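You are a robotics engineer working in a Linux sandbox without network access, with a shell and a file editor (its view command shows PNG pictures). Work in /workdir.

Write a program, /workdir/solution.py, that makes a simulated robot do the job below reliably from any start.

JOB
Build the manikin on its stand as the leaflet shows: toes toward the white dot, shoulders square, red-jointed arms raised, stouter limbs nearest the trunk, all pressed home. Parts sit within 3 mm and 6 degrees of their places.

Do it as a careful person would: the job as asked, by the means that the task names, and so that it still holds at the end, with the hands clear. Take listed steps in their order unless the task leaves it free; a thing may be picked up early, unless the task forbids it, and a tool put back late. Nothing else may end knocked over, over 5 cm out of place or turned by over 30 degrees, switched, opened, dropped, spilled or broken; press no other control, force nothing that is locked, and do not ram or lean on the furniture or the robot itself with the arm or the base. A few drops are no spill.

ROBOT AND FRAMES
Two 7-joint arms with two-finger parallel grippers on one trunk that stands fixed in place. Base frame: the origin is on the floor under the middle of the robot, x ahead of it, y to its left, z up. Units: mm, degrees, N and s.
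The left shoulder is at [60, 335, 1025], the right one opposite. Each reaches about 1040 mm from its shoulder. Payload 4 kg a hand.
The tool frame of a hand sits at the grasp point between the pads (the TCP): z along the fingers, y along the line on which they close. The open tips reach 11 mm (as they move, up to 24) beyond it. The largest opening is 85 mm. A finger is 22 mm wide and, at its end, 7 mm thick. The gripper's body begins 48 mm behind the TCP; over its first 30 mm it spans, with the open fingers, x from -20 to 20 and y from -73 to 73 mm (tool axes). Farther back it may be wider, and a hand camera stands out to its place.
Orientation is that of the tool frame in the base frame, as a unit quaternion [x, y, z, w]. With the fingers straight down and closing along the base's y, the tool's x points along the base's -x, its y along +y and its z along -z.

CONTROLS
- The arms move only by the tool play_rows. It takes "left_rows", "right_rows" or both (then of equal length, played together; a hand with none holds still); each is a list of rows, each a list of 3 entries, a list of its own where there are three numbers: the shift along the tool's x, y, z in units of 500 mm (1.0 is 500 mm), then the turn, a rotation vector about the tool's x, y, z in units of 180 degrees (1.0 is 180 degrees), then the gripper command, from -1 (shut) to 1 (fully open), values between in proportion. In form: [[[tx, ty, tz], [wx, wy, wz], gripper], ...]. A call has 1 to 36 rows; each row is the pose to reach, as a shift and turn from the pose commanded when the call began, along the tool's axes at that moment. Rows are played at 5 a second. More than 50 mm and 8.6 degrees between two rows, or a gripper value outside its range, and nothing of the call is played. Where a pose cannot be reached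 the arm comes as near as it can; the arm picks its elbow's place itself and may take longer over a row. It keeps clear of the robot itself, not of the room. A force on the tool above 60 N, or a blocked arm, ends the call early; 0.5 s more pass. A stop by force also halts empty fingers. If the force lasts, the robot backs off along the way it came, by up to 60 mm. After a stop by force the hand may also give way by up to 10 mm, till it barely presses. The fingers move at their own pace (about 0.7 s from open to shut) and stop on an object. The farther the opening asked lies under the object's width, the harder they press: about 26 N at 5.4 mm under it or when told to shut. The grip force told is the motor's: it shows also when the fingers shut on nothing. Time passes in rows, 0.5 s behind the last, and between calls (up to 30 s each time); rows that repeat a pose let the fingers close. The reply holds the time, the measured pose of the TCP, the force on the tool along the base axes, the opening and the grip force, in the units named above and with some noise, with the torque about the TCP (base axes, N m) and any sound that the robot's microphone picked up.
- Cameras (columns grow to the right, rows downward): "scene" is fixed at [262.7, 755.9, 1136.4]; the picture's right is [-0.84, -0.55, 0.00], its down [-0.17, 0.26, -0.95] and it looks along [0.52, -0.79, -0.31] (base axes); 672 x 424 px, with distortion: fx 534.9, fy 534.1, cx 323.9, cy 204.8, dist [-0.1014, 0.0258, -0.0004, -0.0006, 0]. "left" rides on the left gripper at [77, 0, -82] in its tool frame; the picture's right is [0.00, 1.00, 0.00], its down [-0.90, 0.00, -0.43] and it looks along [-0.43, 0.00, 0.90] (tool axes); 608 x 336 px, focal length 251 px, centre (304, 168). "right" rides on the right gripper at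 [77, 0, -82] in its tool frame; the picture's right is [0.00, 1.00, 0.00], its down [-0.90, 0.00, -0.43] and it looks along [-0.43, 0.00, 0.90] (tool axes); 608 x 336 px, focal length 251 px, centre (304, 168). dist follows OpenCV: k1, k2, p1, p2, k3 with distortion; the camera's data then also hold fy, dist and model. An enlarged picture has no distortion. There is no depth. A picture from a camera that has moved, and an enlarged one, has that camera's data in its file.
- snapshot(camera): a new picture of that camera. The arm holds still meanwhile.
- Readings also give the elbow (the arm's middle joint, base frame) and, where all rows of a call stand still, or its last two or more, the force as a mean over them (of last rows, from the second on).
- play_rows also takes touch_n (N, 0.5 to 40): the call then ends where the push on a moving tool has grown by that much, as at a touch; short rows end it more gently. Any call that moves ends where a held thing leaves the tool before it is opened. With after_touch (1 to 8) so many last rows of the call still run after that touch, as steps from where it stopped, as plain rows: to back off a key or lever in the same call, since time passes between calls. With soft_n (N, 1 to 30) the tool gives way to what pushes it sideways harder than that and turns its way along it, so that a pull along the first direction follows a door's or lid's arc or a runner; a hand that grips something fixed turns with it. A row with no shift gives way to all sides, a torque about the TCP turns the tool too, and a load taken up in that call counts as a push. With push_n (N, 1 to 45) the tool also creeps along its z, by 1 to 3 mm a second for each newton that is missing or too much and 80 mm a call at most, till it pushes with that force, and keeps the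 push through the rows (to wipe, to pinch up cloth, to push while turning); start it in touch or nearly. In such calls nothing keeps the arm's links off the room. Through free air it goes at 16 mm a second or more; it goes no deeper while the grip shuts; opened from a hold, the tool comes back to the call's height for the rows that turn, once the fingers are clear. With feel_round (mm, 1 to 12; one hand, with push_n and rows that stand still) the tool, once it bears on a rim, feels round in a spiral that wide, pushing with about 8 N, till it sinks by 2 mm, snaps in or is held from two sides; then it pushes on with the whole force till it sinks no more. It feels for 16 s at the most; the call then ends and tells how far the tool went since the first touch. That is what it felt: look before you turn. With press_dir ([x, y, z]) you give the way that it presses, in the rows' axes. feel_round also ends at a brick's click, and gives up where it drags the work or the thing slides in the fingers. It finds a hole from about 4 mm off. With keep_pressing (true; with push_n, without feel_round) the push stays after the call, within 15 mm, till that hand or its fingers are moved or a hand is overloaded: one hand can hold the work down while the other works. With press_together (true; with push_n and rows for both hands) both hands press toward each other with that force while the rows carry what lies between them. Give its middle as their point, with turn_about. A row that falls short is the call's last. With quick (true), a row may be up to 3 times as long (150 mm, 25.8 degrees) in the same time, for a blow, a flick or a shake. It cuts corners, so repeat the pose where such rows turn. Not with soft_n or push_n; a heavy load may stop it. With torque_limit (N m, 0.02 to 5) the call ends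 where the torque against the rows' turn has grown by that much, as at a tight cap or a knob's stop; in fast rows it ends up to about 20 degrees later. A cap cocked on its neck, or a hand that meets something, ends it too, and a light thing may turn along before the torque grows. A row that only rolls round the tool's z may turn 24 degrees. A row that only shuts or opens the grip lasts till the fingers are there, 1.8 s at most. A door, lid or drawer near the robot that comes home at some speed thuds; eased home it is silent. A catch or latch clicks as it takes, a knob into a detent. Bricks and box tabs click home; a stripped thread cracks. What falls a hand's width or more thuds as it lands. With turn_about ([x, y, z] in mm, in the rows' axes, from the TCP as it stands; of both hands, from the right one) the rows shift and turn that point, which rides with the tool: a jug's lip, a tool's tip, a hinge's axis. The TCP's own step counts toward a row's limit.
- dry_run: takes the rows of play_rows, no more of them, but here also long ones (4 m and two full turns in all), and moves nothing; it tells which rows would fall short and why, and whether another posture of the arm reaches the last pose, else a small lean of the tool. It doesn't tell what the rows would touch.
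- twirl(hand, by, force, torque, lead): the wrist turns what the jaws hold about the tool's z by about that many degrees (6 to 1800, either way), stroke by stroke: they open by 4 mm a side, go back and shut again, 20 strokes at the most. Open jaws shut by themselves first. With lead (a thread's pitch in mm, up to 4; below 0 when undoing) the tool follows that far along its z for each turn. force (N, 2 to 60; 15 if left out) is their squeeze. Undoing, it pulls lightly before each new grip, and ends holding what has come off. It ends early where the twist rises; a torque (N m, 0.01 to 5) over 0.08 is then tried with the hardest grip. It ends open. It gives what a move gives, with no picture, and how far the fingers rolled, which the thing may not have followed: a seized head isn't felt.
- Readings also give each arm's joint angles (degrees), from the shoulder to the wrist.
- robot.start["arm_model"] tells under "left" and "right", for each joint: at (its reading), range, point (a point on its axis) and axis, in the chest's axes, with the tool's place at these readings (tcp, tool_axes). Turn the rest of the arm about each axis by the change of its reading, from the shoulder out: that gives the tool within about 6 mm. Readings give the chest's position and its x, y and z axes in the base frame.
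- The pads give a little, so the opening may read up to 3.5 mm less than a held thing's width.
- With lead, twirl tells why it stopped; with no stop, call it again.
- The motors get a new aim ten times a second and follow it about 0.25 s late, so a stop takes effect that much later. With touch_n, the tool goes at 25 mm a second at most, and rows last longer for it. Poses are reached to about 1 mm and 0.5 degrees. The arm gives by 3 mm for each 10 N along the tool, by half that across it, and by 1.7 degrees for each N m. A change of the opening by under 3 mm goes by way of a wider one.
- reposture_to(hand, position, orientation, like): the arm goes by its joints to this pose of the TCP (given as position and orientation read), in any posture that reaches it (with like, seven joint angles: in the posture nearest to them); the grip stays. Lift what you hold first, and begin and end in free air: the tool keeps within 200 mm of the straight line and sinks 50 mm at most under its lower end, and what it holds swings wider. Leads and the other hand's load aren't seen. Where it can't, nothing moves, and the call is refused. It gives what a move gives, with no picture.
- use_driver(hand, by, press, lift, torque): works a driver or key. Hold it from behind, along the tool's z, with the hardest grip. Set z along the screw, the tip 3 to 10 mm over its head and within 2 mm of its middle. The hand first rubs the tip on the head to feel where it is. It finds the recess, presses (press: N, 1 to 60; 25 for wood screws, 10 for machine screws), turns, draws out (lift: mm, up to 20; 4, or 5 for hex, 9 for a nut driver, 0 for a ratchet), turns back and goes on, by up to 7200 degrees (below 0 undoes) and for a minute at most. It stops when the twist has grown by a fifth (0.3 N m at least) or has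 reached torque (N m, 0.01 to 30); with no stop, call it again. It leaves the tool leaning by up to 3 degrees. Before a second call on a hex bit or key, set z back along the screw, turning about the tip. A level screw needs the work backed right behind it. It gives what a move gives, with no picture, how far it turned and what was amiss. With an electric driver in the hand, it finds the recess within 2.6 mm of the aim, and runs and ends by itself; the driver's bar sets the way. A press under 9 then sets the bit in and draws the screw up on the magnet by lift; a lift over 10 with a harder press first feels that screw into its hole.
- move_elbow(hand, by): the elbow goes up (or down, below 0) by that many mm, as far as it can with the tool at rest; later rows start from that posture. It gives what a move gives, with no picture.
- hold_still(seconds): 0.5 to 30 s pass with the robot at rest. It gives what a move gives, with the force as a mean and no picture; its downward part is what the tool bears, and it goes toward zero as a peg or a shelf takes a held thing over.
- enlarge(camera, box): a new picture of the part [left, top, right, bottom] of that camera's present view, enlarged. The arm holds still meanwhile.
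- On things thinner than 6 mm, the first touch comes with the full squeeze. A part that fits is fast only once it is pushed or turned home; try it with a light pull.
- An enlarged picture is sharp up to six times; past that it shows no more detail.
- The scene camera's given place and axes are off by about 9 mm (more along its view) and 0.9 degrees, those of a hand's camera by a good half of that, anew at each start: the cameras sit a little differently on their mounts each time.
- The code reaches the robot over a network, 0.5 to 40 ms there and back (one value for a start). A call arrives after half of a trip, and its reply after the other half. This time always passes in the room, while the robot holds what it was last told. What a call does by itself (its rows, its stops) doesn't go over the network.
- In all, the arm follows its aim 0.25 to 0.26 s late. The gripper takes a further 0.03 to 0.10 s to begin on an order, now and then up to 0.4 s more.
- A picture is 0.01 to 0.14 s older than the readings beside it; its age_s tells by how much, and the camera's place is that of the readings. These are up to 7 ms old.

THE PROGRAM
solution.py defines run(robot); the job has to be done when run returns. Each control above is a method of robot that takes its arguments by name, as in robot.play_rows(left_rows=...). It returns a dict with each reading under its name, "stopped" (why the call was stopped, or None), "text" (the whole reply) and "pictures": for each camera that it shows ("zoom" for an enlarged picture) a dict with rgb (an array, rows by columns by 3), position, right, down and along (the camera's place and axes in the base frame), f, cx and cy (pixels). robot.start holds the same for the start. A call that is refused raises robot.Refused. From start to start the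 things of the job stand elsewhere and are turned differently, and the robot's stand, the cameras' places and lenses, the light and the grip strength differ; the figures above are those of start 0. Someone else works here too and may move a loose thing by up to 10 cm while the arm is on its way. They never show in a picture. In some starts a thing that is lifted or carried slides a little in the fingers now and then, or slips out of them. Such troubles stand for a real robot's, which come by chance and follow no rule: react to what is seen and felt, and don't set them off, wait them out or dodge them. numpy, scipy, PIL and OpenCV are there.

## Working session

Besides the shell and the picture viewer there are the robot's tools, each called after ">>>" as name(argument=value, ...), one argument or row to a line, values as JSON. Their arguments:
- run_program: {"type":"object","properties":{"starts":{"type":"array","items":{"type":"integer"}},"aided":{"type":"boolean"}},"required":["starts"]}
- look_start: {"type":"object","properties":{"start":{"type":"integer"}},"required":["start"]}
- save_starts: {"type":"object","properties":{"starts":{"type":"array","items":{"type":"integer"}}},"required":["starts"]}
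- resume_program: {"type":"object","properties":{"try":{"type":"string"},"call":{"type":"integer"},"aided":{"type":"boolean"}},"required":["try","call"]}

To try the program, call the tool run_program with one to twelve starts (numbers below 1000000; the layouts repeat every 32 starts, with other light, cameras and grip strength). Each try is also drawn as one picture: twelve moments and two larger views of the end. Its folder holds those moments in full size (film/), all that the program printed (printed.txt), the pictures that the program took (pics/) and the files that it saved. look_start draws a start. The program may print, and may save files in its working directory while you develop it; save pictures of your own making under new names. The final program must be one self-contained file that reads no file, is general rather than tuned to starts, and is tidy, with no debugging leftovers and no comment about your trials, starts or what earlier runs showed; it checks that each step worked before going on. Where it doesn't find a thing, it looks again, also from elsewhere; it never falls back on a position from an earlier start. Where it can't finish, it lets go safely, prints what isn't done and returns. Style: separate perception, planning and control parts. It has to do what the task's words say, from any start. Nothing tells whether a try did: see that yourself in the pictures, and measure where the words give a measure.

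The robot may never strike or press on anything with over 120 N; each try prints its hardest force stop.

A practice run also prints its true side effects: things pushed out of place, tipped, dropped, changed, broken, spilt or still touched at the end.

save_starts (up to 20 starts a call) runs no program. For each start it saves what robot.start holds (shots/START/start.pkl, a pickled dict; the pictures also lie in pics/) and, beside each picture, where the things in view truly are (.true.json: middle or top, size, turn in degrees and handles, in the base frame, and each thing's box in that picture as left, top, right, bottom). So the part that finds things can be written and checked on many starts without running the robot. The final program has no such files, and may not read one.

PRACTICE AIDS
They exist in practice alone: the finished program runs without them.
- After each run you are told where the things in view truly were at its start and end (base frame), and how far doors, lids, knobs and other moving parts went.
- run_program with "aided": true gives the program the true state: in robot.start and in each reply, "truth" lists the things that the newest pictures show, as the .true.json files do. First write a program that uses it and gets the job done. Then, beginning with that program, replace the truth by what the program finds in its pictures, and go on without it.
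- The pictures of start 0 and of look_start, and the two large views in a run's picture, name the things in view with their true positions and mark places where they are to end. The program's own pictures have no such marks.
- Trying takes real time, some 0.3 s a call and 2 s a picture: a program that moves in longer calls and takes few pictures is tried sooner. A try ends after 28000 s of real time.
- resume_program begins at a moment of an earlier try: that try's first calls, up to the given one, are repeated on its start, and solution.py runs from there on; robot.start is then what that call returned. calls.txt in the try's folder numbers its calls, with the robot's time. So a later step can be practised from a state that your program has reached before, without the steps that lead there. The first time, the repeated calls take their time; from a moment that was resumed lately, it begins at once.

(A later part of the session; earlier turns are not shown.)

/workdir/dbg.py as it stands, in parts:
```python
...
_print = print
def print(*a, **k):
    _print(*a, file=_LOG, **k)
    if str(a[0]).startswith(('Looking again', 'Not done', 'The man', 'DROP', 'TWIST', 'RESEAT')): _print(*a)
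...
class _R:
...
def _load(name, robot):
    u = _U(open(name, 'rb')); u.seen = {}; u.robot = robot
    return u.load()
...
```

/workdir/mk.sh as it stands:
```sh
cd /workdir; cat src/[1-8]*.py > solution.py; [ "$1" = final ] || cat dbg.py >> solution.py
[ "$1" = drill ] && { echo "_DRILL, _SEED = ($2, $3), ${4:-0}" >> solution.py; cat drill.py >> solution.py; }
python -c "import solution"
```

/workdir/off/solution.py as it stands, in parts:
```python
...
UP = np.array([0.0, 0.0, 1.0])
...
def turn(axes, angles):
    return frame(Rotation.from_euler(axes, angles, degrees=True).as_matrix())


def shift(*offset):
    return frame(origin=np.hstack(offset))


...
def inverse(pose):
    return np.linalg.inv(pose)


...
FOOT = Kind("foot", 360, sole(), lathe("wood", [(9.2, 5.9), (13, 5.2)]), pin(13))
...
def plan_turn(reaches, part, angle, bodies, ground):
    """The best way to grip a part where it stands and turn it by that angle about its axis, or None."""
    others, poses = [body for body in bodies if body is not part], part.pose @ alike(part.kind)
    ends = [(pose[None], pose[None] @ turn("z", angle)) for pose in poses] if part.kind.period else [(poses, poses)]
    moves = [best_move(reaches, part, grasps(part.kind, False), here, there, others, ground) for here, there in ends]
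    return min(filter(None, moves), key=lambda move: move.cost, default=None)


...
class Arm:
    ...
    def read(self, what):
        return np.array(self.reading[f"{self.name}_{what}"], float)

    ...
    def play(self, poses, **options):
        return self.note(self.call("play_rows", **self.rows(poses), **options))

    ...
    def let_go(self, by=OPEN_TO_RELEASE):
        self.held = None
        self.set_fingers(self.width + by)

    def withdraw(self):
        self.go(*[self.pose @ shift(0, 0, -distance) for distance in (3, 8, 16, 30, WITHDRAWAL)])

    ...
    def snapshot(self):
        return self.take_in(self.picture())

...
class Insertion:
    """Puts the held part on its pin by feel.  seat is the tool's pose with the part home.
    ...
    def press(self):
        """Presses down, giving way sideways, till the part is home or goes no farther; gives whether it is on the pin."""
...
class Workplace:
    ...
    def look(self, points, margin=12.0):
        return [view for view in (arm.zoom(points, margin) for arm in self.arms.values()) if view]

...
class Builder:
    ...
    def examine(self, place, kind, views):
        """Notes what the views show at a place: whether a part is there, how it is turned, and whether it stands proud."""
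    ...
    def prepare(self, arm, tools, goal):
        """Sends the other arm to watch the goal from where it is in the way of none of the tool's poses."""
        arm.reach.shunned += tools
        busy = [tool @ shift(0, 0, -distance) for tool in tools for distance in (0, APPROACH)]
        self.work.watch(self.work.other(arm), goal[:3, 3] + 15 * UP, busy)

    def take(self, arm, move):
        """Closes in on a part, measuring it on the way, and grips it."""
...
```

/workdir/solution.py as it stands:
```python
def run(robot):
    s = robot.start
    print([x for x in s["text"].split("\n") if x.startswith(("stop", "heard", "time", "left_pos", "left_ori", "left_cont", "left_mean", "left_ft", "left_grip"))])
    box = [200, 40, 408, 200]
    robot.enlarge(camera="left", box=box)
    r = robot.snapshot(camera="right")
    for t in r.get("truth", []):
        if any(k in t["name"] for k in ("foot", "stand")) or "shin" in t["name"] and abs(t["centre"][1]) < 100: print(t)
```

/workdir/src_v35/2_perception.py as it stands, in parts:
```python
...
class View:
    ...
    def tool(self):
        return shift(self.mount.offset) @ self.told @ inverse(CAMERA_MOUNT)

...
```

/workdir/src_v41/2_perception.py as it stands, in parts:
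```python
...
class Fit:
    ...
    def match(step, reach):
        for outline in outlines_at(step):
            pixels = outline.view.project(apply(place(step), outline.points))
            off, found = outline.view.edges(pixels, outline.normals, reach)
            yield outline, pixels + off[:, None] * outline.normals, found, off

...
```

>>> resume_program(
  try="042_start7113",
  call=176,
  aided=true,
)

```text
start 7113: the program ran to its end; ended at 217 s after 2 calls; force stops 0; side effects: mk shin0 is still touched; picture: runs/047_start7113/film.png
truly, at the start (base frame, mm): manikin stand middle [764.0, 11.0, 753.0], turned -122.0 degrees; manikin hip block middle [767.0, 282.0, 764.0], turned -93.0 degrees; manikin foot middle [678.0, 236.0, 759.0], turned -93.0 degrees; manikin shin middle [763.0, 192.0, 775.0], turned -93.0 degrees; manikin thigh middle [771.0, 372.0, 779.0], turned -93.0 degrees; manikin foot middle [649.0, -212.0, 759.0], turned -78.0 degrees; manikin shin middle [736.0, -204.0, 775.0], turned -78.0 degrees; manikin thigh middle [774.0, -380.0, 779.0], turned -78.0 degrees; manikin waist ball middle [690.0, 336.0, 760.0], turned -93.0 degrees; manikin chest middle [755.0, -292.0, 772.0], turned -78.0 degrees; manikin head middle [687.0, -358.0, 767.0], turned -78.0 degrees; manikin upper arm middle [683.0, 186.0, 771.0], turned -93.0 degrees; manikin forearm middle [692.0, 386.0, 768.0], turned -93.0 degrees; manikin hand middle [688.0, 286.0, 762.0], turned -93.0 degrees; manikin upper arm middle [677.0, -309.0, 771.0], turned -78.0 degrees; manikin forearm middle [697.0, -406.0, 768.0], turned -78.0 degrees
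truly, at the end (base frame, mm): manikin stand middle [764.0, 11.0, 753.0], turned -122.0 degrees; manikin foot middle [770.0, 22.0, 769.0], turned -122.0 degrees; manikin shin middle [775.0, 18.0, 800.0], turned -104.0 degrees; manikin thigh middle [771.0, 372.0, 779.0], turned -93.0 degrees; manikin foot middle [756.0, 1.0, 769.0], turned -122.0 degrees; manikin shin middle [736.0, -204.0, 775.0], turned -78.0 degrees; manikin thigh middle [774.0, -380.0, 779.0], turned -78.0 degrees; manikin chest middle [755.0, -292.0, 772.0], turned -78.0 degrees; manikin head middle [687.0, -358.0, 767.0], turned -78.0 degrees; manikin forearm middle [692.0, 386.0, 768.0], turned -93.0 degrees; manikin upper arm middle [677.0, -309.0, 771.0], turned -78.0 degrees; manikin forearm middle [697.0, -406.0, 768.0], turned -78.0 degrees; manikin hand middle [666.0, -260.0, 762.0], turned -78.0 degrees; manikin parts board middle [716.0, -300.0, 748.0], turned -78.0 degrees; manikin parts board middle [727.0, 284.0, 748.0], turned -93.0 degrees; manikin leaflet middle [1044.0, -90.0, 873.0], turned -104.0 degrees
['time_s: 217.2', 'left_position: [768.1, 21.4, 818.5]', 'left_orientation: [0.906, -0.177, 0.378, 0.071]', 'left_contact_force: [-0.8, 1.2, 2.6]', 'left_mean force: [0.23, 0.14, 5.76]', 'left_ft_torque: [0.02, 0.19, -0.04]', 'left_gripper_width: 14.0', 'left_grip_force: 35.4']
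{'name': 'manikin stand', 'centre': [764.0, 11.0, 753.0], 'size': [110.0, 110.0, 26.0], 'yaw': -122.0, 'tilt': 0, 'foot_top_z': [740.0, 766.0]}
{'name': 'manikin foot', 'centre': [770.0, 22.0, 769.0], 'size': [13.0, 30.0, 21.0], 'yaw': -122.0, 'tilt': 0, 'foot_top_z': [758.0, 779.0]}
{'name': 'manikin shin', 'centre': [775.0, 18.0, 801.0], 'size': [14.0, 14.0, 52.0], 'yaw': -104.0, 'tilt': 0, 'foot_top_z': [775.0, 827.0]}
{'name': 'manikin foot', 'centre': [756.0, 1.0, 769.0], 'size': [13.0, 30.0, 21.0], 'yaw': -122.0, 'tilt': 0, 'foot_top_z': [758.0, 779.0]}
```

>>> resume_program(
  try="042_start7113",
  call=178,
  aided=true,
)

```text
start 7113: the program ran to its end; ended at 220 s after 2 calls; force stops 0; side effects: mk shin0 is still touched; picture: runs/048_start7113/film.png
truly, at the start (base frame, mm): manikin stand middle [764.0, 11.0, 753.0], turned -122.0 degrees; manikin hip block middle [767.0, 282.0, 764.0], turned -93.0 degrees; manikin foot middle [678.0, 236.0, 759.0], turned -93.0 degrees; manikin shin middle [763.0, 192.0, 775.0], turned -93.0 degrees; manikin thigh middle [771.0, 372.0, 779.0], turned -93.0 degrees; manikin foot middle [649.0, -212.0, 759.0], turned -78.0 degrees; manikin shin middle [736.0, -204.0, 775.0], turned -78.0 degrees; manikin thigh middle [774.0, -380.0, 779.0], turned -78.0 degrees; manikin waist ball middle [690.0, 336.0, 760.0], turned -93.0 degrees; manikin chest middle [755.0, -292.0, 772.0], turned -78.0 degrees; manikin head middle [687.0, -358.0, 767.0], turned -78.0 degrees; manikin upper arm middle [683.0, 186.0, 771.0], turned -93.0 degrees; manikin forearm middle [692.0, 386.0, 768.0], turned -93.0 degrees; manikin hand middle [688.0, 286.0, 762.0], turned -93.0 degrees; manikin upper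 arm middle [677.0, -309.0, 771.0], turned -78.0 degrees; manikin forearm middle [697.0, -406.0, 768.0], turned -78.0 degrees
truly, at the end (base frame, mm): manikin stand middle [765.0, 12.0, 753.0], turned -122.0 degrees; manikin foot middle [770.0, 22.0, 769.0], turned -113.0 degrees; manikin shin middle [775.0, 18.0, 805.0], turned -105.0 degrees; manikin thigh middle [771.0, 372.0, 779.0], turned -93.0 degrees; manikin foot middle [757.0, 2.0, 769.0], turned -122.0 degrees; manikin shin middle [736.0, -204.0, 775.0], turned -78.0 degrees; manikin thigh middle [774.0, -380.0, 779.0], turned -78.0 degrees; manikin chest middle [755.0, -292.0, 772.0], turned -78.0 degrees; manikin head middle [687.0, -358.0, 767.0], turned -78.0 degrees; manikin forearm middle [692.0, 386.0, 768.0], turned -93.0 degrees; manikin upper arm middle [677.0, -309.0, 771.0], turned -78.0 degrees; manikin forearm middle [697.0, -406.0, 768.0], turned -78.0 degrees; manikin hand middle [666.0, -260.0, 762.0], turned -78.0 degrees; manikin parts board middle [716.0, -300.0, 748.0], turned -78.0 degrees; manikin parts board middle [727.0, 284.0, 748.0], turned -93.0 degrees; manikin leaflet middle [1044.0, -90.0, 873.0], turned -104.0 degrees
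['time_s: 219.8', 'left_position: [766.4, 21.1, 820.0]', 'left_orientation: [0.906, -0.181, 0.377, 0.072]', 'left_contact_force: [0.4, 1.3, 0.2]', 'left_mean force: [0.18, -0.02, 0.1]', 'left_ft_torque: [0.0, -0.01, -0.01]', 'left_gripper_width: 14.0', 'left_grip_force: 35.4']
{'name': 'manikin stand', 'centre': [765.0, 12.0, 753.0], 'size': [110.0, 110.0, 26.0], 'yaw': -122.0, 'tilt': 0, 'foot_top_z': [740.0, 766.0]}
{'name': 'manikin foot', 'centre': [770.0, 22.0, 769.0], 'size': [13.0, 30.0, 21.0], 'yaw': -113.0, 'tilt': 0, 'foot_top_z': [758.0, 779.0]}
{'name': 'manikin shin', 'centre': [775.0, 18.0, 805.0], 'size': [14.0, 14.0, 52.0], 'yaw': -105.0, 'tilt': 0, 'foot_top_z': [779.0, 831.0]}
{'name': 'manikin foot', 'centre': [757.0, 2.0, 769.0], 'size': [13.0, 30.0, 21.0], 'yaw': -122.0, 'tilt': 0, 'foot_top_z': [758.0, 779.0]}
```

>>> resume_program(
  try="042_start7113",
  call=177,
  aided=true,
)

```text
start 7113: the program ran to its end; ended at 219 s after 2 calls; force stops 0; side effects: mk shin0 is still touched; picture: runs/049_start7113/film.png
truly, at the start (base frame, mm): manikin stand middle [764.0, 11.0, 753.0], turned -122.0 degrees; manikin hip block middle [767.0, 282.0, 764.0], turned -93.0 degrees; manikin foot middle [678.0, 236.0, 759.0], turned -93.0 degrees; manikin shin middle [763.0, 192.0, 775.0], turned -93.0 degrees; manikin thigh middle [771.0, 372.0, 779.0], turned -93.0 degrees; manikin foot middle [649.0, -212.0, 759.0], turned -78.0 degrees; manikin shin middle [736.0, -204.0, 775.0], turned -78.0 degrees; manikin thigh middle [774.0, -380.0, 779.0], turned -78.0 degrees; manikin waist ball middle [690.0, 336.0, 760.0], turned -93.0 degrees; manikin chest middle [755.0, -292.0, 772.0], turned -78.0 degrees; manikin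 head middle [687.0, -358.0, 767.0], turned -78.0 degrees; manikin upper arm middle [683.0, 186.0, 771.0], turned -93.0 degrees; manikin forearm middle [692.0, 386.0, 768.0], turned -93.0 degrees; manikin hand middle [688.0, 286.0, 762.0], turned -93.0 degrees; manikin upper arm middle [677.0, -309.0, 771.0], turned -78.0 degrees; manikin forearm middle [697.0, -406.0, 768.0], turned -78.0 degrees
truly, at the end (base frame, mm): manikin stand middle [765.0, 12.0, 753.0], turned -122.0 degrees; manikin foot middle [770.0, 22.0, 769.0], turned -113.0 degrees; manikin shin middle [776.0, 19.0, 803.0], turned -104.0 degrees; manikin thigh middle [771.0, 372.0, 779.0], turned -93.0 degrees; manikin foot middle [757.0, 2.0, 769.0], turned -122.0 degrees; manikin shin middle [736.0, -204.0, 775.0], turned -78.0 degrees; manikin thigh middle [774.0, -380.0, 779.0], turned -78.0 degrees; manikin chest middle [755.0, -292.0, 772.0], turned -78.0 degrees; manikin head middle [687.0, -358.0, 767.0], turned -78.0 degrees; manikin forearm middle [692.0, 386.0, 768.0], turned -93.0 degrees; manikin upper arm middle [677.0, -309.0, 771.0], turned -78.0 degrees; manikin forearm middle [697.0, -406.0, 768.0], turned -78.0 degrees; manikin hand middle [666.0, -260.0, 762.0], turned -78.0 degrees; manikin parts board middle [716.0, -300.0, 748.0], turned -78.0 degrees; manikin parts board middle [727.0, 284.0, 748.0], turned -93.0 degrees; manikin leaflet middle [1044.0, -90.0, 873.0], turned -104.0 degrees
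['time_s: 218.5', 'left_position: [768.8, 22.2, 819.2]', 'left_orientation: [0.906, -0.177, 0.378, 0.071]', 'left_contact_force: [0.0, 1.5, 1.1]', 'left_mean force: [0.63, -0.04, 1.35]', 'left_ft_torque: [0.01, 0.0, -0.01]', 'left_gripper_width: 14.0', 'left_grip_force: 35.4']
{'name': 'manikin stand', 'centre': [765.0, 12.0, 753.0], 'size': [110.0, 110.0, 26.0], 'yaw': -122.0, 'tilt': 0, 'foot_top_z': [740.0, 766.0]}
{'name': 'manikin foot', 'centre': [770.0, 22.0, 769.0], 'size': [13.0, 30.0, 21.0], 'yaw': -113.0, 'tilt': 0, 'foot_top_z': [758.0, 779.0]}
{'name': 'manikin shin', 'centre': [776.0, 19.0, 803.0], 'size': [14.0, 14.0, 52.0], 'yaw': -104.0, 'tilt': 0, 'foot_top_z': [777.0, 829.0]}
{'name': 'manikin foot', 'centre': [757.0, 2.0, 769.0], 'size': [13.0, 30.0, 21.0], 'yaw': -122.0, 'tilt': 0, 'foot_top_z': [758.0, 779.0]}
```

```bash
cd /workdir; sed -n 378,400p runs/042_start48863/calls.txt | awk '{printf "%s:%s(%s) ", $1,$4,$2}'; echo; sed -n 360,378p runs/042_start48863/calls.txt | awk '{printf "%s:%s(%s) ", $1,$4,$2}'
```

```text
378:play_rows(474.0) 379:play_rows(475.3) 380:play_rows(476.6) 381:play_rows(477.9) 382:play_rows(479.3) 383:play_rows(480.6) 384:play_rows(482.1) 385:play_rows(483.9) 386:play_rows(485.4) 387:play_rows(486.5) 388:play_rows(488.2) 389:play_rows(490.2) 390:enlarge(490.2) 391:enlarge(490.2) 392:play_rows(492.7) 393:play_rows(494.6) 394:dry_run(494.6) 395:play_rows(497.1) 396:dry_run(497.1) 397:play_rows(499.6) 398:snapshot(499.7) 399:enlarge(499.7) 400:snapshot(500.3) 
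360:dry_run(447.3) 361:play_rows(448.6) 362:enlarge(448.6) 363:play_rows(451.6) 364:play_rows(452.7) 365:play_rows(453.9) 366:play_rows(455.0) 367:play_rows(456.3) 368:play_rows(457.8) 369:dry_run(458.0) 370:play_rows(461.6) 371:enlarge(461.6) 372:dry_run(462.1) 373:play_rows(463.8) 374:enlarge(463.8) 375:enlarge(463.9) 376:play_rows(470.1) 377:play_rows(471.6) 378:play_rows(474.0) 
```

```bash
cd /workdir; grep -n "twist" src_v25/6_job.py src_v30/6_job.py | cut -c1-200; echo; grep -h "RESEAT" runs/0[34]*/log.txt | awk '{print $2,$3,$4,$5,$6,$7,$8}' | awk '$1!="hand"' | head -30; echo; grep -h "DEV" runs/0[34]*/log.txt | grep -v None | python -c "
import sys,re,collections,numpy as np
d=collections.defaultdict(list)
for l in sys.stdin:
    m=re.match(r'\s*DEV (.*) \((.*)\) (\S+) (\w+)',l)
    d[m[1],m[4]].append(abs(float(m[3])))
for k,v in d.items():
    if max(v)>0: print(k,len(v),np.percentile(v,[50,90,99,100]).round(1))"
```

```text
src_v30/6_job.py:270:            figure.put(place, kind, figure.twist(found.body), max(gap, 0) * (place in self.unpressed))
src_v30/6_job.py:367:        twist = figure.twist(part) if abs(figure.twist(part)) > 4 and part.kind is not HIP else 0
src_v30/6_job.py:368:        way = [part.pose @ turn("z", angle) @ grasp.tool for angle in np.linspace(0, -twist, int(abs(twist) / 3) + 2)[1:]]
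src_v30/6_job.py:377:        if twist:
src_v30/6_job.py:487:                   if place in self.unpressed or abs(work.figure.twist(part)) > 6]

hip block -2.1 True   
thigh 0.0 True    
foot 1.9 True    
foot -0.9 True    
hip block -0.3 True   
upper arm 0.0 True   
hip block 0.8 True   
forearm 0.0 True    
foot 4.3 True    

('foot', 'False') 425 [0.4 1.2 2.2 2.3]
('hip block', 'False') 162 [0.5 1.4 1.9 2.4]
('chest', 'False') 137 [0.2 0.7 1.5 1.7]
('hand', 'False') 176 [ 1.   3.  22.  23.2]
('hip block', 'True') 3 [0.8 1.8 2.1 2.1]
('hand', 'True') 78 [ 1.2 10.4 32.  42.5]
('foot', 'True') 3 [1.9 3.8 4.3 4.3]
```

```bash
cd /workdir; for f in runs/0[34]*/log.txt; do awk -v f=$f '/RESEAT/{t=$3; if ($2!="hand" || t>15 || t<-15) {n=22; print "== " f}} n>0{print substr($0,1,150); n--}' $f; done | grep -v "see_part\|STATE" | head -120
```

```text
== runs/034_start37/log.txt
RESEAT hip block -2.1 True
  fingers right 0 40.5 33.8 [0.25 0.12 0.49] [ 14.  50. -24.  83.  86.  20. -78.] 350.8
  above [ 0.06 -0.04  0.28]
     [-0.24  0.06  0.18] [0.1 0.2 2.5] 40.5 0
     [0.16 0.16 0.08] [ 0.  -0.3  3.5] 40.5 0
     [ 0.06 -0.54 -0.02] [0.2 0.6 4.3] 40.5 0
     [ 0.46 -0.44 -0.02] [-0.7 -0.   7.5] 40.5 0
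     unload [0.3 0.2 2.5] 40.5 0
  fingers right 44.0 43.6 0.0 [ 0.03 -0.09  0.41] [ 13.  50. -24.  84.  85.  19. -78.] 359.9
  fit53 examine hip block [-0.63 -0.42  0.69 -0.02  0.24  0.49] 0.98 [(167, 99), (148, 95)] at [757.63  -2.01 861.93] tilt 0.2
  DEV hip block (0, 103) 0.5 False
PLAN waist ball left at [698. 320. 756.] az -0 -39 lean 45 45 w 22.7 cost 1.8 2.3
  fingers left 0 22.9 34.4 [-0.11 -0.07  0.05] [ -33.   67.  -54.  113.  139.   49. -110.] 374.7
  fit56 see_bearers hip block [-0.89 -0.06  0.01  0.    0.    0.  ] 0.96 [(118, 95)] at [757.41  -1.65 861.24] tilt 0.0
  fit57 see_bearers hip block [ 1.   -0.8   0.03 -0.    0.   -0.  ] 0.98 [(95, 97)] at [758.42  -2.44 861.27] tilt 0.0
  fit58 register hip block [-1.39 -0.21  0.77  0.    0.    0.  ] 0.95 [(131, 94)] at [757.02  -2.65 862.01] tilt 0.0
  fit59 see_held waist ball [-0.41 -0.36 -0.15  0.38 -0.61  0.  ] 0.95 [(105, 97), (75, 92)] at [737.47  15.95 897.37] tilt 0.7
== runs/035_start10/log.txt
 RESEAT thigh 0.0 True
  fingers right 0 18.9 38.8 [0.06 0.06 0.13] [  6.  59. -29.  55.  10.  50.  37.] 511.5
  above [ 0.65 -0.37  1.23]
   >> right 512.9 _p2  ['heard: snap']
     [ 0.45 -0.67  0.03] [ 0.  -0.4  0.9] 18.9 1
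  fingers right 22.4 22.2 0.1 [-0.11 -0.02  0.3 ] [  6.  59. -29.  55.  10.  50.  37.] 514.2
  fit68 examine thigh [ 0.31  0.19 -0.04 -0.32  0.31 -0.  ] 0.83 [(148, 90), (126, 73)] at [746.08 -23.02 814.14] tilt 0.4
  DEV thigh (12.5, 57) 0.0 False
PLAN hip block left at [775. 271. 759.] az -1 -11 lean 45 45 w 43.7 cost 0.6 1.0
  fingers left 0 40.7 39.4 [-0.28  0.23  0.26] [ -18.   64.  -43.   96.  130.   37. -109.] 532.6
  fit71 see_bearers thigh [0.65 0.41 0.06 0.   0.   0.  ] 0.89 [(264, 89)] at [751.24   1.88 814.24] tilt 0.0
  fit72 see_bearers thigh [-0.14 -0.76  0.02  0.    0.    0.  ] 1.00 [(130, 100)] at [751.1    1.12 814.2 ] tilt 0.0
  fit73 register thigh [-0.7 -1.5  1.7  0.   0.   0. ] 0.95 [(230, 94)] at [750.4   -0.38 815.88] tilt 0.0
  fit74 see_held hip block [-0.53  0.39 -1.1   0.59 -0.4   0.22] 0.88 [(70, 78), (121, 94)] at [722.35  -6.74 879.63] tilt 0.7
  above [ 0.15 -0.13 17.11]
     [ 0.75 -0.03  0.51] [-0.9  0.4  4.5] 40.7 0
     [0.15 0.17 0.41] [-0.5  0.2  5.5] 40.7 0
== runs/035_start10/log.txt
 RESEAT hand 28.8 True
  fingers right 0 13.1 39.0 [0.08 0.23 0.03] [ -9.  57. -80.  80. -85. -61. 118.] 1586.7
   >> right 1589.6 _p2  ['heard: snap']
  fingers right 24.1 24.1 0.1 [0.17 0.11 0.09] [  9.  57. -69.  67. -84. -80.  95.] 1591.0
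  fit219 examine hand [-0.18 -0.17  0.31  0.05  0.2  18.03] 0.72 [(130, 93), (88, 39)] at [744.32 -37.32 998.5 ] tilt 0.2
  DEV hand (26.5, 241) 17.7 False
PLAN hand right at [ 601. -138.  744.] az -139 -11 lean 14 80 w 13.5 cost 5.5 7.2
  cannot right [  9.  52. -72.  70. -87. -85.  94.] 3 right hand would fall short: row 1, 2 (row 1: joint 6, 7 at its end (1 is at the shoulder); shor
  reposture right [-33.  56. -76.  94. -79. -62.  99.] [  6.  69. -42.  57.  42.  82.  -3.]
   -> True
  fingers right 0 13.0 38.1 [ 0.15 -0.05  0.07] [  6.  69. -42.  56.  41.  82.  -3.] 1618.8
  fit222 see_bearers forearm [-0.51 -0.78  0.02  0.    0.    0.  ] 0.99 [(92, 98)] at [753.67  14.18 967.2 ] tilt 0.0
  fit223 see_bearers forearm [-0.32  0.25 -0.    0.    0.   -0.  ] 0.80 [(46, 80)] at [753.35  14.43 967.18] tilt 0.0
  fit224 register forearm [-0.16  0.98  1.09  0.    0.    0.  ] 0.97 [(126, 96)] at [753.19  15.41 968.27] tilt 0.0
  fit225 see_held hand [1.21 0.35 0.52 0.78 0.46 3.44] 0.77 [(93, 95), (52, 44)] at [ 728.05   19.97 1011.29] tilt 1.0
  fit226 see_held hand [ 0.78  0.2  -0.97  1.47  4.09  7.58] 0.64 [(85, 54), (27, 96)] at [ 729.5    19.74 1009.84] tilt 4.5
  fit227 see_held hand [ 0.76  0.42 -0.95  0.41  3.97  6.62] 0.68 [(87, 62), (30, 86)] at [ 729.48   19.8  1009.86] tilt 4.1
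== runs/035_start11/log.txt
 RESEAT hand 27.1 True
  fingers right 0 13.2 37.3 [-0.12  0.07 -0.23] [  14.   38.   -6.   72.  151.  -32. -133.] 1070.3
  fingers right 24.2 24.1 0.1 [-0.13  0.01 -0.01] [  47.   39.   36.   77.  145.  -27. -164.] 1074.3
  fit177 examine hand [-1.01 -0.68  1.81 -0.15  0.28 -3.29] 0.87 [(140, 100), (84, 65)] at [ 755.79  -12.93 1000.48] tilt 0.3
  DEV hand (26.5, 241) -3.3 True
Looking again: the stand may have turned with the hand.
  fit178 <genexpr> stand [-1.16 -0.67 -0.   -0.    0.    0.23] 0.98 [(315, 98), (454, 97)] at [747.79  12.43 757.67] tilt 0.0
  fit179 examine foot [ 0.23  0.15  0.51 -0.05 -0.04 -0.19] 0.90 [(78, 78), (111, 99)] at [751.8    0.63 758.18] tilt 0.1
  DEV foot (12.5, 0) -0.4 False
  fit180 examine foot [ 0.32 -0.01  0.57 -0.   -0.05 -0.22] 0.97 [(94, 95), (107, 98)] at [744.36  24.31 758.25] tilt 0.1
  DEV foot (-12.5, 0) -0.9 False
  fit181 examine shin [ 0.4   0.01 -0.15  0.01  0.14  0.  ] 0.99 [(27, 100), (120, 98)] at [751.9    0.52 770.52] tilt 0.1
  DEV shin (12.5, 13) 0.0 False
  fit182 examine shin [ 0.47  0.6  -0.57 -0.08 -0.02 -0.  ] 0.94 [(69, 86), (127, 97)] at [744.51  24.92 770.1 ] tilt 0.1
  DEV shin (-12.5, 13) 0.0 False
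  fit183 examine thigh [ 0.43 -0.21  0.07  0.05  0.24  0.  ] 0.91 [(12, 100), (104, 89)] at [751.9    0.32 814.74] tilt 0.2
  DEV thigh (12.5, 57) 0.0 False
  fit184 examine thigh [ 0.48  0.57  0.08 -0.02  0.17 -0.  ] 0.93 [(108, 96), (85, 89)] at [744.45  24.91 814.75] tilt 0.2
  DEV thigh (-12.5, 57) 0.0 False
  fit185 examine hip block [ 0.62 -0.18  0.2  -0.04 -0.02 -0.47] 0.98 [(91, 97), (81, 97)] at [748.41  12.24 860.88] tilt 0.0
== runs/035_start12/log.txt
 RESEAT foot 1.9 True
  fingers right 0 13.1 41.8 [ 0.   -0.02  0.05] [   5.   69.  -51.   87.  118.   54. -106.] 195.7
  above [-0.18 -0.63  1.29]
     [-0.18 -0.53  0.99] [ 0.2 -0.4  1.4] 13.1 0
     [-0.18 -0.43  0.89] [-0.1 -0.4  3.3] 13.1 0
     [-0.28 -0.53  0.79] [-0.1  0.4  5.7] 13.1 0
   >> right 200.9 _p2  ['heard: snap']
     [ 0.02 -0.03 -0.51] [-0.4 -0.6  7. ] 13.1 1
     unload [ 2.3 -0.1  2.4] 13.1 1
     unload [ 0.6 -0.5  3.1] 13.1 1
     unload [2.6 1.3 0.8] 13.1 1
     unload [-0.3  0.7 -0.1] 13.1 1
  fingers right 16.6 16.5 0.0 [-0.22  0.03  0.12] [   5.   69.  -51.   87.  118.   54. -105.] 207.4
  fit13 examine foot [ 0.03 -0.17  0.46 -0.17  0.25  0.21] 0.96 [(168, 94), (142, 99)] at [739.63 -31.63 758.  ] tilt 0.3
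  DEV foot (-12.5, 0) 1.2 False
PLAN foot right at [ 680. -173.  755.] az -11 4 lean 45 45 w 14.4 cost 2.4 3.7
  fingers right 0 13.2 41.5 [ 0.1  -0.18  0.24] [  -4.   65.  -49.  106.  122.   64. -126.] 222.7
== runs/035_start46/log.txt
 RESEAT foot -0.9 True
  fingers right 0 13.3 29.5 [-0.24 -0.57 -0.07] [  2.  79. -76.  66.  99.  75. -78.] 368.3
  above [-0.16  0.29  1.92]
     [-0.06  0.39  1.32] [-0.  -0.1  1.4] 13.3 0
     [0.04 0.49 1.02] [-0.5 -0.3  4.2] 13.3 0
   >> right 372.3 _p2  ['heard: snap']
     [-0.36 -0.11  0.12] [-1.4 -1.   5.9] 13.3 1
     unload [-1.2 -1.4  1.2] 13.3 1
     unload [ 0.5 -0.2  0.1] 13.3 1
  fingers right 16.8 17.0 0.0 [-0.02 -0.26 -0.16] [  2.  79. -75.  66.  99.  75. -78.] 376.4
  fit31 examine foot [ 0.3   0.44  0.41 -0.1   0.23 -0.2 ] 0.94 [(161, 95), (142, 93)] at [734.67 -59.68 758.45] tilt 0.3
  DEV foot (12.5, 0) -0.8 False
PLAN foot left at [668. 209. 756.] az 15 -7 lean 45 45 w 14.4 cost 2.4 3.7
  fingers left 0 3.0 23.1 [-0.22 -0.28  1.59] [   1.   58.  -37.  109.  118.   57. -136.] 395.9
  fingers left 25.4 26.2 0.1 [-0.15 -0.01  0.61] [   1.   58.  -37.  109.  119.   57. -136.] 397.3
Looking again: the fingers missed the foot.
  fit34 <genexpr> stand [-0.19  0.32 -0.   -0.    0.    0.2 ] 0.93 [(321, 90), (301, 95)] at [735.8  -47.34 758.07] tilt 0.0
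== runs/035_start5/log.txt
 RESEAT hand 18.5 True
  fingers right 0 13.2 23.0 [ 0.02 -0.26  0.12] [ 35.  38.  23.  75. -49.  33.  49.] 1014.4
  fingers right 24.2 24.7 0.1 [-0.01  0.13  0.16] [ 52.  41.  41.  76. -41.  29.  20.] 1017.8
  fit182 examine hand [ 0.73 -0.35  2.4   0.09  0.13 -0.05] 0.75 [(45, 24), (96, 98)] at [ 748.12   23.02 1000.69] tilt 0.2
  DEV hand (-26.5, 241) -0.2 True
Looking again: the stand may have turned with the hand.
  fit183 <genexpr> stand [-0.19  0.02  0.    0.    0.    0.21] 0.97 [(309, 98), (441, 95)] at [756.35  -1.5  757.29] tilt 0.0
  fit184 examine foot [ 0.09  0.07  0.6  -0.01 -0.12 -0.27] 0.93 [(81, 85), (109, 99)] at [760.84 -13.17 757.9 ] tilt 0.1
```

```bash
cd /workdir; ls runs/043_start7113/state01*; cat > exp1.py <<'E'

def run(robot):
    robot = _R(robot)
    try:
        b, pics = _load('/workdir/runs/043_start7113/state0184.pkl', robot)
        robot.start['pictures'] = pics
        for a in b.work.arms.values(): a.reading = robot.start
        work, figure = b.work, b.work.figure
        def truth():
            r = robot.snapshot(camera="scene")
            _print([(t['name'][8:], t['centre'], t['yaw']) for t in r.get('truth', []) if abs(t['centre'][1]) < 100 and 'leaf' not in t['name']])
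        truth()
        for a in work.arms.values(): a.snapshot()
        for place in [(12.5, 0), (-12.5, 0)]:
            b.examine(place, FOOT, work.look(figure.parts[place].points))
        place = max([(12.5, 0), (-12.5, 0)], key=lambda p: abs(figure.twist(figure.parts[p])))
        part, seat = figure.parts[place], figure.seat(place)
        _print('twist', figure.twist(part))
        move = plan_turn(work.reaches, part, -figure.twist(part), work.bodies, work.ground)
        _print(move and (move.hand, move.cost, move.grasp.tool.round(1)))
        arm, grasp = work.arms[move.hand], move.grasp
        b.prepare(arm, [move.taken @ grasp.tool, move.left @ grasp.tool], seat)
        b.take(arm, move)
        truth()
        twist = figure.twist(part)
        _print('twist', twist, arm.force)
        start = arm.pose @ inverse(grasp.tool)
        if LIFT:
            for up in (1, 2, 3):
                arm.play([shift(up * UP) @ start @ grasp.tool] * 3); _print(up, arm.force, arm.snaps, (arm.pose - start @ grasp.tool)[:3, 3])
            truth()
        for angle in np.linspace(0, -twist, 4)[1:]:
            arm.play([shift(LIFT * UP) @ start @ turn('z', angle) @ grasp.tool] * 3); _print(angle, arm.force, arm.read('ft_torque'), arm.snaps)
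        truth()
        if LIFT:
            ins = Insertion(arm, start @ turn('z', -twist) @ grasp.tool, again=True); ins.press(); _print(ins.home, arm.snaps)
        arm.let_go(); arm.withdraw()
        truth()
    except Exception: _print(_tb.format_exc())
E
sh mk.sh; (echo; echo "LIFT = 0"; cat exp1.py) >> solution.py; python -c "import solution"
```

```text
runs/043_start7113/state0121.pkl
runs/043_start7113/state0153.pkl
runs/043_start7113/state0184.pkl
```

>>> resume_program(
  try="042_start7113",
  call=189,
  aided=true,
)

```text
start 7113: the program ran to its end; ended at 253 s after 26 calls; force stops 0; side effects: none; picture: runs/050_start7113/film.png
truly, at the start (base frame, mm): manikin stand middle [764.0, 11.0, 753.0], turned -122.0 degrees; manikin hip block middle [767.0, 282.0, 764.0], turned -93.0 degrees; manikin foot middle [678.0, 236.0, 759.0], turned -93.0 degrees; manikin shin middle [763.0, 192.0, 775.0], turned -93.0 degrees; manikin thigh middle [771.0, 372.0, 779.0], turned -93.0 degrees; manikin foot middle [649.0, -212.0, 759.0], turned -78.0 degrees; manikin shin middle [736.0, -204.0, 775.0], turned -78.0 degrees; manikin thigh middle [774.0, -380.0, 779.0], turned -78.0 degrees; manikin waist ball middle [690.0, 336.0, 760.0], turned -93.0 degrees; manikin chest middle [755.0, -292.0, 772.0], turned -78.0 degrees; manikin head middle [687.0, -358.0, 767.0], turned -78.0 degrees; manikin upper arm middle [683.0, 186.0, 771.0], turned -93.0 degrees; manikin forearm middle [692.0, 386.0, 768.0], turned -93.0 degrees; manikin hand middle [688.0, 286.0, 762.0], turned -93.0 degrees; manikin upper arm middle [677.0, -309.0, 771.0], turned -78.0 degrees; manikin forearm middle [697.0, -406.0, 768.0], turned -78.0 degrees
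truly, at the end (base frame, mm): manikin stand middle [764.0, 14.0, 753.0], turned -130.0 degrees; manikin hip block middle [767.0, 282.0, 764.0], turned -93.0 degrees; manikin foot middle [770.0, 23.0, 769.0], turned -121.0 degrees; manikin shin middle [776.0, 19.0, 797.0], turned -112.0 degrees; manikin foot middle [755.0, 5.0, 769.0], turned -129.0 degrees; manikin shin middle [736.0, -204.0, 775.0], turned -78.0 degrees; manikin thigh middle [774.0, -380.0, 779.0], turned -78.0 degrees; manikin chest middle [755.0, -292.0, 772.0], turned -78.0 degrees; manikin head middle [687.0, -358.0, 767.0], turned -78.0 degrees; manikin upper arm middle [683.0, 186.0, 771.0], turned -93.0 degrees; manikin forearm middle [692.0, 386.0, 768.0], turned -93.0 degrees; manikin hand middle [688.0, 286.0, 762.0], turned -93.0 degrees; manikin upper arm middle [677.0, -309.0, 771.0], turned -78.0 degrees; manikin forearm middle [697.0, -406.0, 768.0], turned -78.0 degrees; manikin hand middle [666.0, -260.0, 762.0], turned -78.0 degrees; manikin parts board middle [727.0, 284.0, 748.0], turned -93.0 degrees
[('stand', [765.0, 12.0, 753.0], -122.0), ('foot', [770.0, 22.0, 769.0], -113.0), ('shin', [776.0, 19.0, 797.0], -105.0), ('foot', [757.0, 2.0, 769.0], -122.0)]
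twist 9.322557759066797
('right', np.float64(3.7109955957412497), array([[-0.7,  0. , -0.7,  8.9],
       [ 0. ,  1. ,  0. , -7.3],
       [ 0.7,  0. , -0.7, 26.4],
       [ 0. ,  0. ,  0. ,  1. ]]))
[('stand', [765.0, 12.0, 753.0], -122.0), ('foot', [770.0, 22.0, 769.0], -113.0), ('shin', [776.0, 19.0, 797.0], -104.0), ('foot', [757.0, 2.0, 769.0], -122.0)]
twist 9.80692047147943 [ 0.38  0.03 -0.09]
-3.2689734904931433 [ 0.65 -0.23  0.66] [0.01 0.   0.18] 0
-6.537946980986287 [-0.08 -0.78  1.49] [ 0.01 -0.02  0.14] 0
-9.80692047147943 [ 0.76 -0.1   2.78] [ 0.   -0.03  0.24] 0
[('stand', [764.0, 14.0, 753.0], -130.0), ('foot', [770.0, 23.0, 769.0], -122.0), ('shin', [776.0, 19.0, 797.0], -113.0), ('foot', [755.0, 5.0, 769.0], -129.0)]
[('stand', [764.0, 14.0, 753.0], -130.0), ('foot', [770.0, 23.0, 769.0], -121.0), ('shin', [776.0, 19.0, 797.0], -112.0), ('foot', [755.0, 5.0, 769.0], -129.0)]
```

```bash
cd /workdir; sed -i 's/for up in (1, 2, 3):/for up in (1, 2, 3, 4, 5):/; s/_print(up, arm.force, arm.snaps, /_print(up, arm.force, arm.snaps, arm.reading["text"].split("\\n")[-1][:50], /' exp1.py; sh mk.sh; (echo; echo "LIFT = 3"; cat exp1.py) >> solution.py; python -c "import solution"
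```

```text
(no output)
```

>>> resume_program(
  try="042_start7113",
  call=189,
  aided=true,
)

```text
start 7113: the program ran to its end; ended at 269 s after 40 calls; force stops 0; side effects: none; picture: runs/051_start7113/film.png
truly, at the start (base frame, mm): manikin stand middle [764.0, 11.0, 753.0], turned -122.0 degrees; manikin hip block middle [767.0, 282.0, 764.0], turned -93.0 degrees; manikin foot middle [678.0, 236.0, 759.0], turned -93.0 degrees; manikin shin middle [763.0, 192.0, 775.0], turned -93.0 degrees; manikin thigh middle [771.0, 372.0, 779.0], turned -93.0 degrees; manikin foot middle [649.0, -212.0, 759.0], turned -78.0 degrees; manikin shin middle [736.0, -204.0, 775.0], turned -78.0 degrees; manikin thigh middle [774.0, -380.0, 779.0], turned -78.0 degrees; manikin waist ball middle [690.0, 336.0, 760.0], turned -93.0 degrees; manikin chest middle [755.0, -292.0, 772.0], turned -78.0 degrees; manikin head middle [687.0, -358.0, 767.0], turned -78.0 degrees; manikin upper arm middle [683.0, 186.0, 771.0], turned -93.0 degrees; manikin forearm middle [692.0, 386.0, 768.0], turned -93.0 degrees; manikin hand middle [688.0, 286.0, 762.0], turned -93.0 degrees; manikin upper arm middle [677.0, -309.0, 771.0], turned -78.0 degrees; manikin forearm middle [697.0, -406.0, 768.0], turned -78.0 degrees
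truly, at the end (base frame, mm): manikin stand middle [764.0, 12.0, 753.0], turned -122.0 degrees; manikin hip block middle [767.0, 282.0, 764.0], turned -93.0 degrees; manikin foot middle [770.0, 24.0, 769.0], turned -123.0 degrees; manikin shin middle [776.0, 20.0, 797.0], turned -114.0 degrees; manikin foot middle [757.0, 2.0, 769.0], turned -121.0 degrees; manikin shin middle [736.0, -204.0, 775.0], turned -78.0 degrees; manikin thigh middle [774.0, -380.0, 779.0], turned -78.0 degrees; manikin chest middle [755.0, -292.0, 772.0], turned -78.0 degrees; manikin head middle [687.0, -358.0, 767.0], turned -78.0 degrees; manikin upper arm middle [683.0, 186.0, 771.0], turned -93.0 degrees; manikin forearm middle [692.0, 386.0, 768.0], turned -93.0 degrees; manikin hand middle [688.0, 286.0, 762.0], turned -93.0 degrees; manikin upper arm middle [677.0, -309.0, 771.0], turned -78.0 degrees; manikin forearm middle [697.0, -406.0, 768.0], turned -78.0 degrees; manikin hand middle [666.0, -260.0, 762.0], turned -78.0 degrees; manikin parts board middle [727.0, 284.0, 748.0], turned -93.0 degrees
[('stand', [765.0, 12.0, 753.0], -122.0), ('foot', [770.0, 22.0, 769.0], -113.0), ('shin', [776.0, 19.0, 797.0], -105.0), ('foot', [757.0, 2.0, 769.0], -122.0)]
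twist 9.298294682946988
('right', np.float64(3.7100676128644414), array([[-0.7,  0. , -0.7,  8.9],
       [ 0. ,  1. ,  0. , -7.3],
       [ 0.7,  0. , -0.7, 26.4],
       [ 0. ,  0. ,  0. ,  1. ]]))
[('stand', [765.0, 12.0, 753.0], -122.0), ('foot', [770.0, 22.0, 769.0], -113.0), ('shin', [776.0, 19.0, 797.0], -104.0), ('foot', [757.0, 2.0, 769.0], -122.0)]
twist 9.756546557752984 [ 0.5  -0.03 -0.1 ]
1 [ 0.98 -0.64  0.11] 0 chest axes: [[1.0, 0.0, 0.0], [0.0, 1.0, 0.0], [0. [0. 0. 0.]
2 [ 0.76 -0.03 -3.21] 0 chest axes: [[1.0, 0.0, -0.0001], [0.0, 1.0, 0.0], [-0.4  0.1  0. ]
3 [-0.83 -0.6   0.22] -1 heard: pop [0.4 0.6 5.7]
4 [-1.08  0.77 -0.09] -1 chest axes: [[1.0, 0.0, 0.0], [0.0, 1.0, 0.0], [0. [0.4 0.  3.1]
5 [-1.71  1.03 -0.98] -1 chest axes: [[1.0, 0.0, 0.0], [0.0, 1.0, 0.0], [0. [ 0.3 -0.6  4.9]
[('stand', [764.0, 12.0, 753.0], -122.0), ('foot', [770.0, 22.0, 773.0], -113.0), ('shin', [776.0, 19.0, 802.0], -104.0), ('foot', [757.0, 2.0, 769.0], -121.0)]
-3.252182185917661 [-0.58  0.58  0.46] [0. 0. 0.] -1
-6.504364371835322 [-0.1  -0.62 -0.4 ] [ 0.   -0.02  0.03] -1
-9.756546557752984 [-0.48 -0.61 -0.05] [-0.01  0.02  0.02] -1
[('stand', [764.0, 12.0, 753.0], -122.0), ('foot', [770.0, 24.0, 771.0], -123.0), ('shin', [776.0, 20.0, 800.0], -114.0), ('foot', [757.0, 2.0, 769.0], -121.0), (' white vase', [930.0, -10.0, 397.0], -90.0)]
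True 0
[('stand', [764.0, 12.0, 753.0], -122.0), ('foot', [770.0, 24.0, 769.0], -123.0), ('shin', [776.0, 20.0, 797.0], -114.0), ('foot', [757.0, 2.0, 769.0], -121.0)]
```

```bash
cd /workdir; cat > probe.py <<'E'
def run(robot):
    s = robot.start
    print([x[:60] for x in s["text"].split("\n") if x.startswith(("stop", "heard", "time", "right_pos", "right_cont", "right_mean", "right_ft", "right_grip"))])
    r = robot.enlarge(camera="left", box=[200, 40, 408, 200])
    robot.enlarge(camera="right", box=[200, 120, 408, 280])
    for t in r.get("truth", []):
        if any(k in t["name"] for k in ("head", "chest")): print(t)
E
cp probe.py solution.py
```

```text
(no output)
```

>>> resume_program(
  try="042_start48863",
  call=378,
  aided=true,
)

```text
start 48863: the program ran to its end; ended at 474 s after 2 calls; force stops 0; side effects: mk head is still touched; picture: runs/052_start48863/film.png
truly, at the start (base frame, mm): manikin stand middle [771.0, -57.0, 753.0], turned -100.0 degrees; manikin hip block middle [745.0, 289.0, 764.0], turned -90.0 degrees; manikin foot middle [658.0, 239.0, 759.0], turned -90.0 degrees; manikin shin middle [745.0, 199.0, 775.0], turned -90.0 degrees; manikin thigh middle [746.0, 379.0, 779.0], turned -90.0 degrees; manikin foot middle [684.0, -176.0, 759.0], turned -102.0 degrees; manikin shin middle [768.0, -204.0, 775.0], turned -102.0 degrees; manikin thigh middle [731.0, -380.0, 779.0], turned -102.0 degrees; manikin waist ball middle [666.0, 339.0, 760.0], turned -90.0 degrees; manikin chest middle [750.0, -292.0, 772.0], turned -102.0 degrees; manikin head middle [661.0, -325.0, 767.0], turned -102.0 degrees; manikin upper arm middle [665.0, 189.0, 771.0], turned -90.0 degrees; manikin forearm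 middle [666.0, 389.0, 768.0], turned -90.0 degrees; manikin hand middle [665.0, 289.0, 762.0], turned -90.0 degrees; manikin upper arm middle [671.0, -276.0, 771.0], turned -102.0 degrees; manikin forearm middle [651.0, -373.0, 768.0], turned -102.0 degrees
truly, at the end (base frame, mm): manikin stand middle [771.0, -57.0, 753.0], turned -100.0 degrees; manikin hip block middle [776.0, -59.0, 876.0], turned -101.0 degrees; manikin foot middle [772.0, -45.0, 769.0], turned -100.0 degrees; manikin shin middle [779.0, -46.0, 797.0], turned -110.0 degrees; manikin thigh middle [779.0, -46.0, 846.0], turned -120.0 degrees; manikin foot middle [768.0, -70.0, 769.0], turned -99.0 degrees; manikin shin middle [775.0, -71.0, 797.0], turned -42.0 degrees; manikin thigh middle [775.0, -71.0, 846.0], turned -33.0 degrees; manikin waist ball middle [776.0, -59.0, 895.0], turned -154.0 degrees; manikin chest middle [775.0, -59.0, 921.0], turned -100.0 degrees; manikin head middle [779.0, -58.0, 955.0], turned -70.0 degrees; manikin upper arm middle [665.0, 189.0, 771.0], turned -90.0 degrees; manikin forearm middle [666.0, 389.0, 768.0], turned -90.0 degrees; manikin hand middle [665.0, 289.0, 762.0], turned -90.0 degrees; manikin upper arm middle [671.0, -276.0, 771.0], turned -102.0 degrees; manikin forearm middle [651.0, -373.0, 768.0], turned -102.0 degrees
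['time_s: 474.0', 'right_position: [766.9, -64.8, 966.6]', 'right_contact_force: [-0.6, -0.4, 0.0]', 'right_mean force: [0.41, 0.09, 0.52]', 'right_ft_torque: [-0.01, -0.01, 0.01]', 'right_gripper_width: 22.7', 'right_grip_force: 43.5']
{'name': 'manikin chest', 'centre': [775.0, -59.0, 921.0], 'size': [68.0, 27.0, 47.0], 'yaw': -100.0, 'tilt': 2, 'foot_top_z': [897.0, 945.0]}
{'name': 'manikin head', 'centre': [779.0, -58.0, 955.0], 'size': [23.0, 23.0, 36.0], 'yaw': -70.0, 'tilt': 17, 'foot_top_z': [933.0, 977.0]}
```

>>> resume_program(
  try="042_start48863",
  call=383,
  aided=true,
)

```text
start 48863: the program ran to its end; ended at 481 s after 2 calls; force stops 0; side effects: mk head is still touched; picture: runs/053_start48863/film.png
truly, at the start (base frame, mm): manikin stand middle [771.0, -57.0, 753.0], turned -100.0 degrees; manikin hip block middle [745.0, 289.0, 764.0], turned -90.0 degrees; manikin foot middle [658.0, 239.0, 759.0], turned -90.0 degrees; manikin shin middle [745.0, 199.0, 775.0], turned -90.0 degrees; manikin thigh middle [746.0, 379.0, 779.0], turned -90.0 degrees; manikin foot middle [684.0, -176.0, 759.0], turned -102.0 degrees; manikin shin middle [768.0, -204.0, 775.0], turned -102.0 degrees; manikin thigh middle [731.0, -380.0, 779.0], turned -102.0 degrees; manikin waist ball middle [666.0, 339.0, 760.0], turned -90.0 degrees; manikin chest middle [750.0, -292.0, 772.0], turned -102.0 degrees; manikin head middle [661.0, -325.0, 767.0], turned -102.0 degrees; manikin upper arm middle [665.0, 189.0, 771.0], turned -90.0 degrees; manikin forearm middle [666.0, 389.0, 768.0], turned -90.0 degrees; manikin hand middle [665.0, 289.0, 762.0], turned -90.0 degrees; manikin upper arm middle [671.0, -276.0, 771.0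], turned -102.0 degrees; manikin forearm middle [651.0, -373.0, 768.0], turned -102.0 degrees
truly, at the end (base frame, mm): manikin stand middle [771.0, -57.0, 753.0], turned -100.0 degrees; manikin hip block middle [775.0, -59.0, 876.0], turned -101.0 degrees; manikin foot middle [772.0, -45.0, 769.0], turned -100.0 degrees; manikin shin middle [779.0, -46.0, 797.0], turned -110.0 degrees; manikin thigh middle [779.0, -46.0, 846.0], turned -120.0 degrees; manikin foot middle [768.0, -70.0, 769.0], turned -99.0 degrees; manikin shin middle [775.0, -71.0, 797.0], turned -42.0 degrees; manikin thigh middle [774.0, -71.0, 846.0], turned -33.0 degrees; manikin waist ball middle [775.0, -59.0, 894.0], turned -154.0 degrees; manikin chest middle [774.0, -59.0, 921.0], turned -100.0 degrees; manikin head middle [780.0, -57.0, 953.0], turned -69.0 degrees; manikin upper arm middle [665.0, 189.0, 771.0], turned -90.0 degrees; manikin forearm middle [666.0, 389.0, 768.0], turned -90.0 degrees; manikin hand middle [665.0, 289.0, 762.0], turned -90.0 degrees; manikin upper arm middle [671.0, -276.0, 771.0], turned -102.0 degrees; manikin forearm middle [651.0, -373.0, 768.0], turned -102.0 degrees
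['time_s: 480.6', 'right_position: [768.3, -64.0, 964.6]', 'right_contact_force: [0.2, 0.1, 7.7]', 'right_mean force: [1.17, 0.49, 8.21]', 'right_ft_torque: [0.06, -0.12, 0.01]', 'right_gripper_width: 22.7', 'right_grip_force: 43.5']
{'name': 'manikin chest', 'centre': [774.0, -59.0, 921.0], 'size': [68.0, 27.0, 47.0], 'yaw': -100.0, 'tilt': 1, 'foot_top_z': [897.0, 945.0]}
{'name': 'manikin head', 'centre': [780.0, -57.0, 953.0], 'size': [23.0, 23.0, 36.0], 'yaw': -69.0, 'tilt': 18, 'foot_top_z': [931.0, 975.0]}
```

>>> resume_program(
  try="042_start48863",
  call=387,
  aided=true,
)

```text
start 48863: the program ran to its end; ended at 487 s after 2 calls; force stops 0; side effects: mk head is still touched; picture: runs/054_start48863/film.png
truly, at the start (base frame, mm): manikin stand middle [771.0, -57.0, 753.0], turned -100.0 degrees; manikin hip block middle [745.0, 289.0, 764.0], turned -90.0 degrees; manikin foot middle [658.0, 239.0, 759.0], turned -90.0 degrees; manikin shin middle [745.0, 199.0, 775.0], turned -90.0 degrees; manikin thigh middle [746.0, 379.0, 779.0], turned -90.0 degrees; manikin foot middle [684.0, -176.0, 759.0], turned -102.0 degrees; manikin shin middle [768.0, -204.0, 775.0], turned -102.0 degrees; manikin thigh middle [731.0, -380.0, 779.0], turned -102.0 degrees; manikin waist ball middle [666.0, 339.0, 760.0], turned -90.0 degrees; manikin chest middle [750.0, -292.0, 772.0], turned -102.0 degrees; manikin head middle [661.0, -325.0, 767.0], turned -102.0 degrees; manikin upper arm middle [665.0, 189.0, 771.0], turned -90.0 degrees; manikin forearm middle [666.0, 389.0, 768.0], turned -90.0 degrees; manikin hand middle [665.0, 289.0, 762.0], turned -90.0 degrees; manikin upper arm middle [671.0, -276.0, 771.0], turned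 -102.0 degrees; manikin forearm middle [651.0, -373.0, 768.0], turned -102.0 degrees
truly, at the end (base frame, mm): manikin stand middle [771.0, -57.0, 753.0], turned -100.0 degrees; manikin hip block middle [775.0, -59.0, 876.0], turned -100.0 degrees; manikin foot middle [772.0, -45.0, 769.0], turned -100.0 degrees; manikin shin middle [779.0, -46.0, 797.0], turned -110.0 degrees; manikin thigh middle [779.0, -46.0, 846.0], turned -120.0 degrees; manikin foot middle [768.0, -70.0, 769.0], turned -99.0 degrees; manikin shin middle [775.0, -71.0, 797.0], turned -42.0 degrees; manikin thigh middle [774.0, -71.0, 846.0], turned -33.0 degrees; manikin waist ball middle [775.0, -59.0, 894.0], turned -153.0 degrees; manikin chest middle [773.0, -59.0, 921.0], turned -100.0 degrees; manikin head middle [779.0, -56.0, 954.0], turned -70.0 degrees; manikin upper arm middle [665.0, 189.0, 771.0], turned -90.0 degrees; manikin forearm middle [666.0, 389.0, 768.0], turned -90.0 degrees; manikin hand middle [665.0, 289.0, 762.0], turned -90.0 degrees; manikin upper arm middle [671.0, -276.0, 771.0], turned -102.0 degrees; manikin forearm middle [651.0, -373.0, 768.0], turned -102.0 degrees
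['time_s: 486.5', 'right_position: [767.8, -63.3, 965.1]', 'right_contact_force: [0.0, -0.1, 2.2]', 'right_mean force: [1.03, 0.39, 2.7]', 'right_ft_torque: [0.01, -0.05, 0.01]', 'right_gripper_width: 22.7', 'right_grip_force: 43.5']
{'name': 'manikin chest', 'centre': [773.0, -59.0, 921.0], 'size': [68.0, 27.0, 47.0], 'yaw': -100.0, 'tilt': 3, 'foot_top_z': [897.0, 945.0]}
{'name': 'manikin head', 'centre': [779.0, -56.0, 954.0], 'size': [23.0, 23.0, 36.0], 'yaw': -70.0, 'tilt': 17, 'foot_top_z': [931.0, 976.0]}
```

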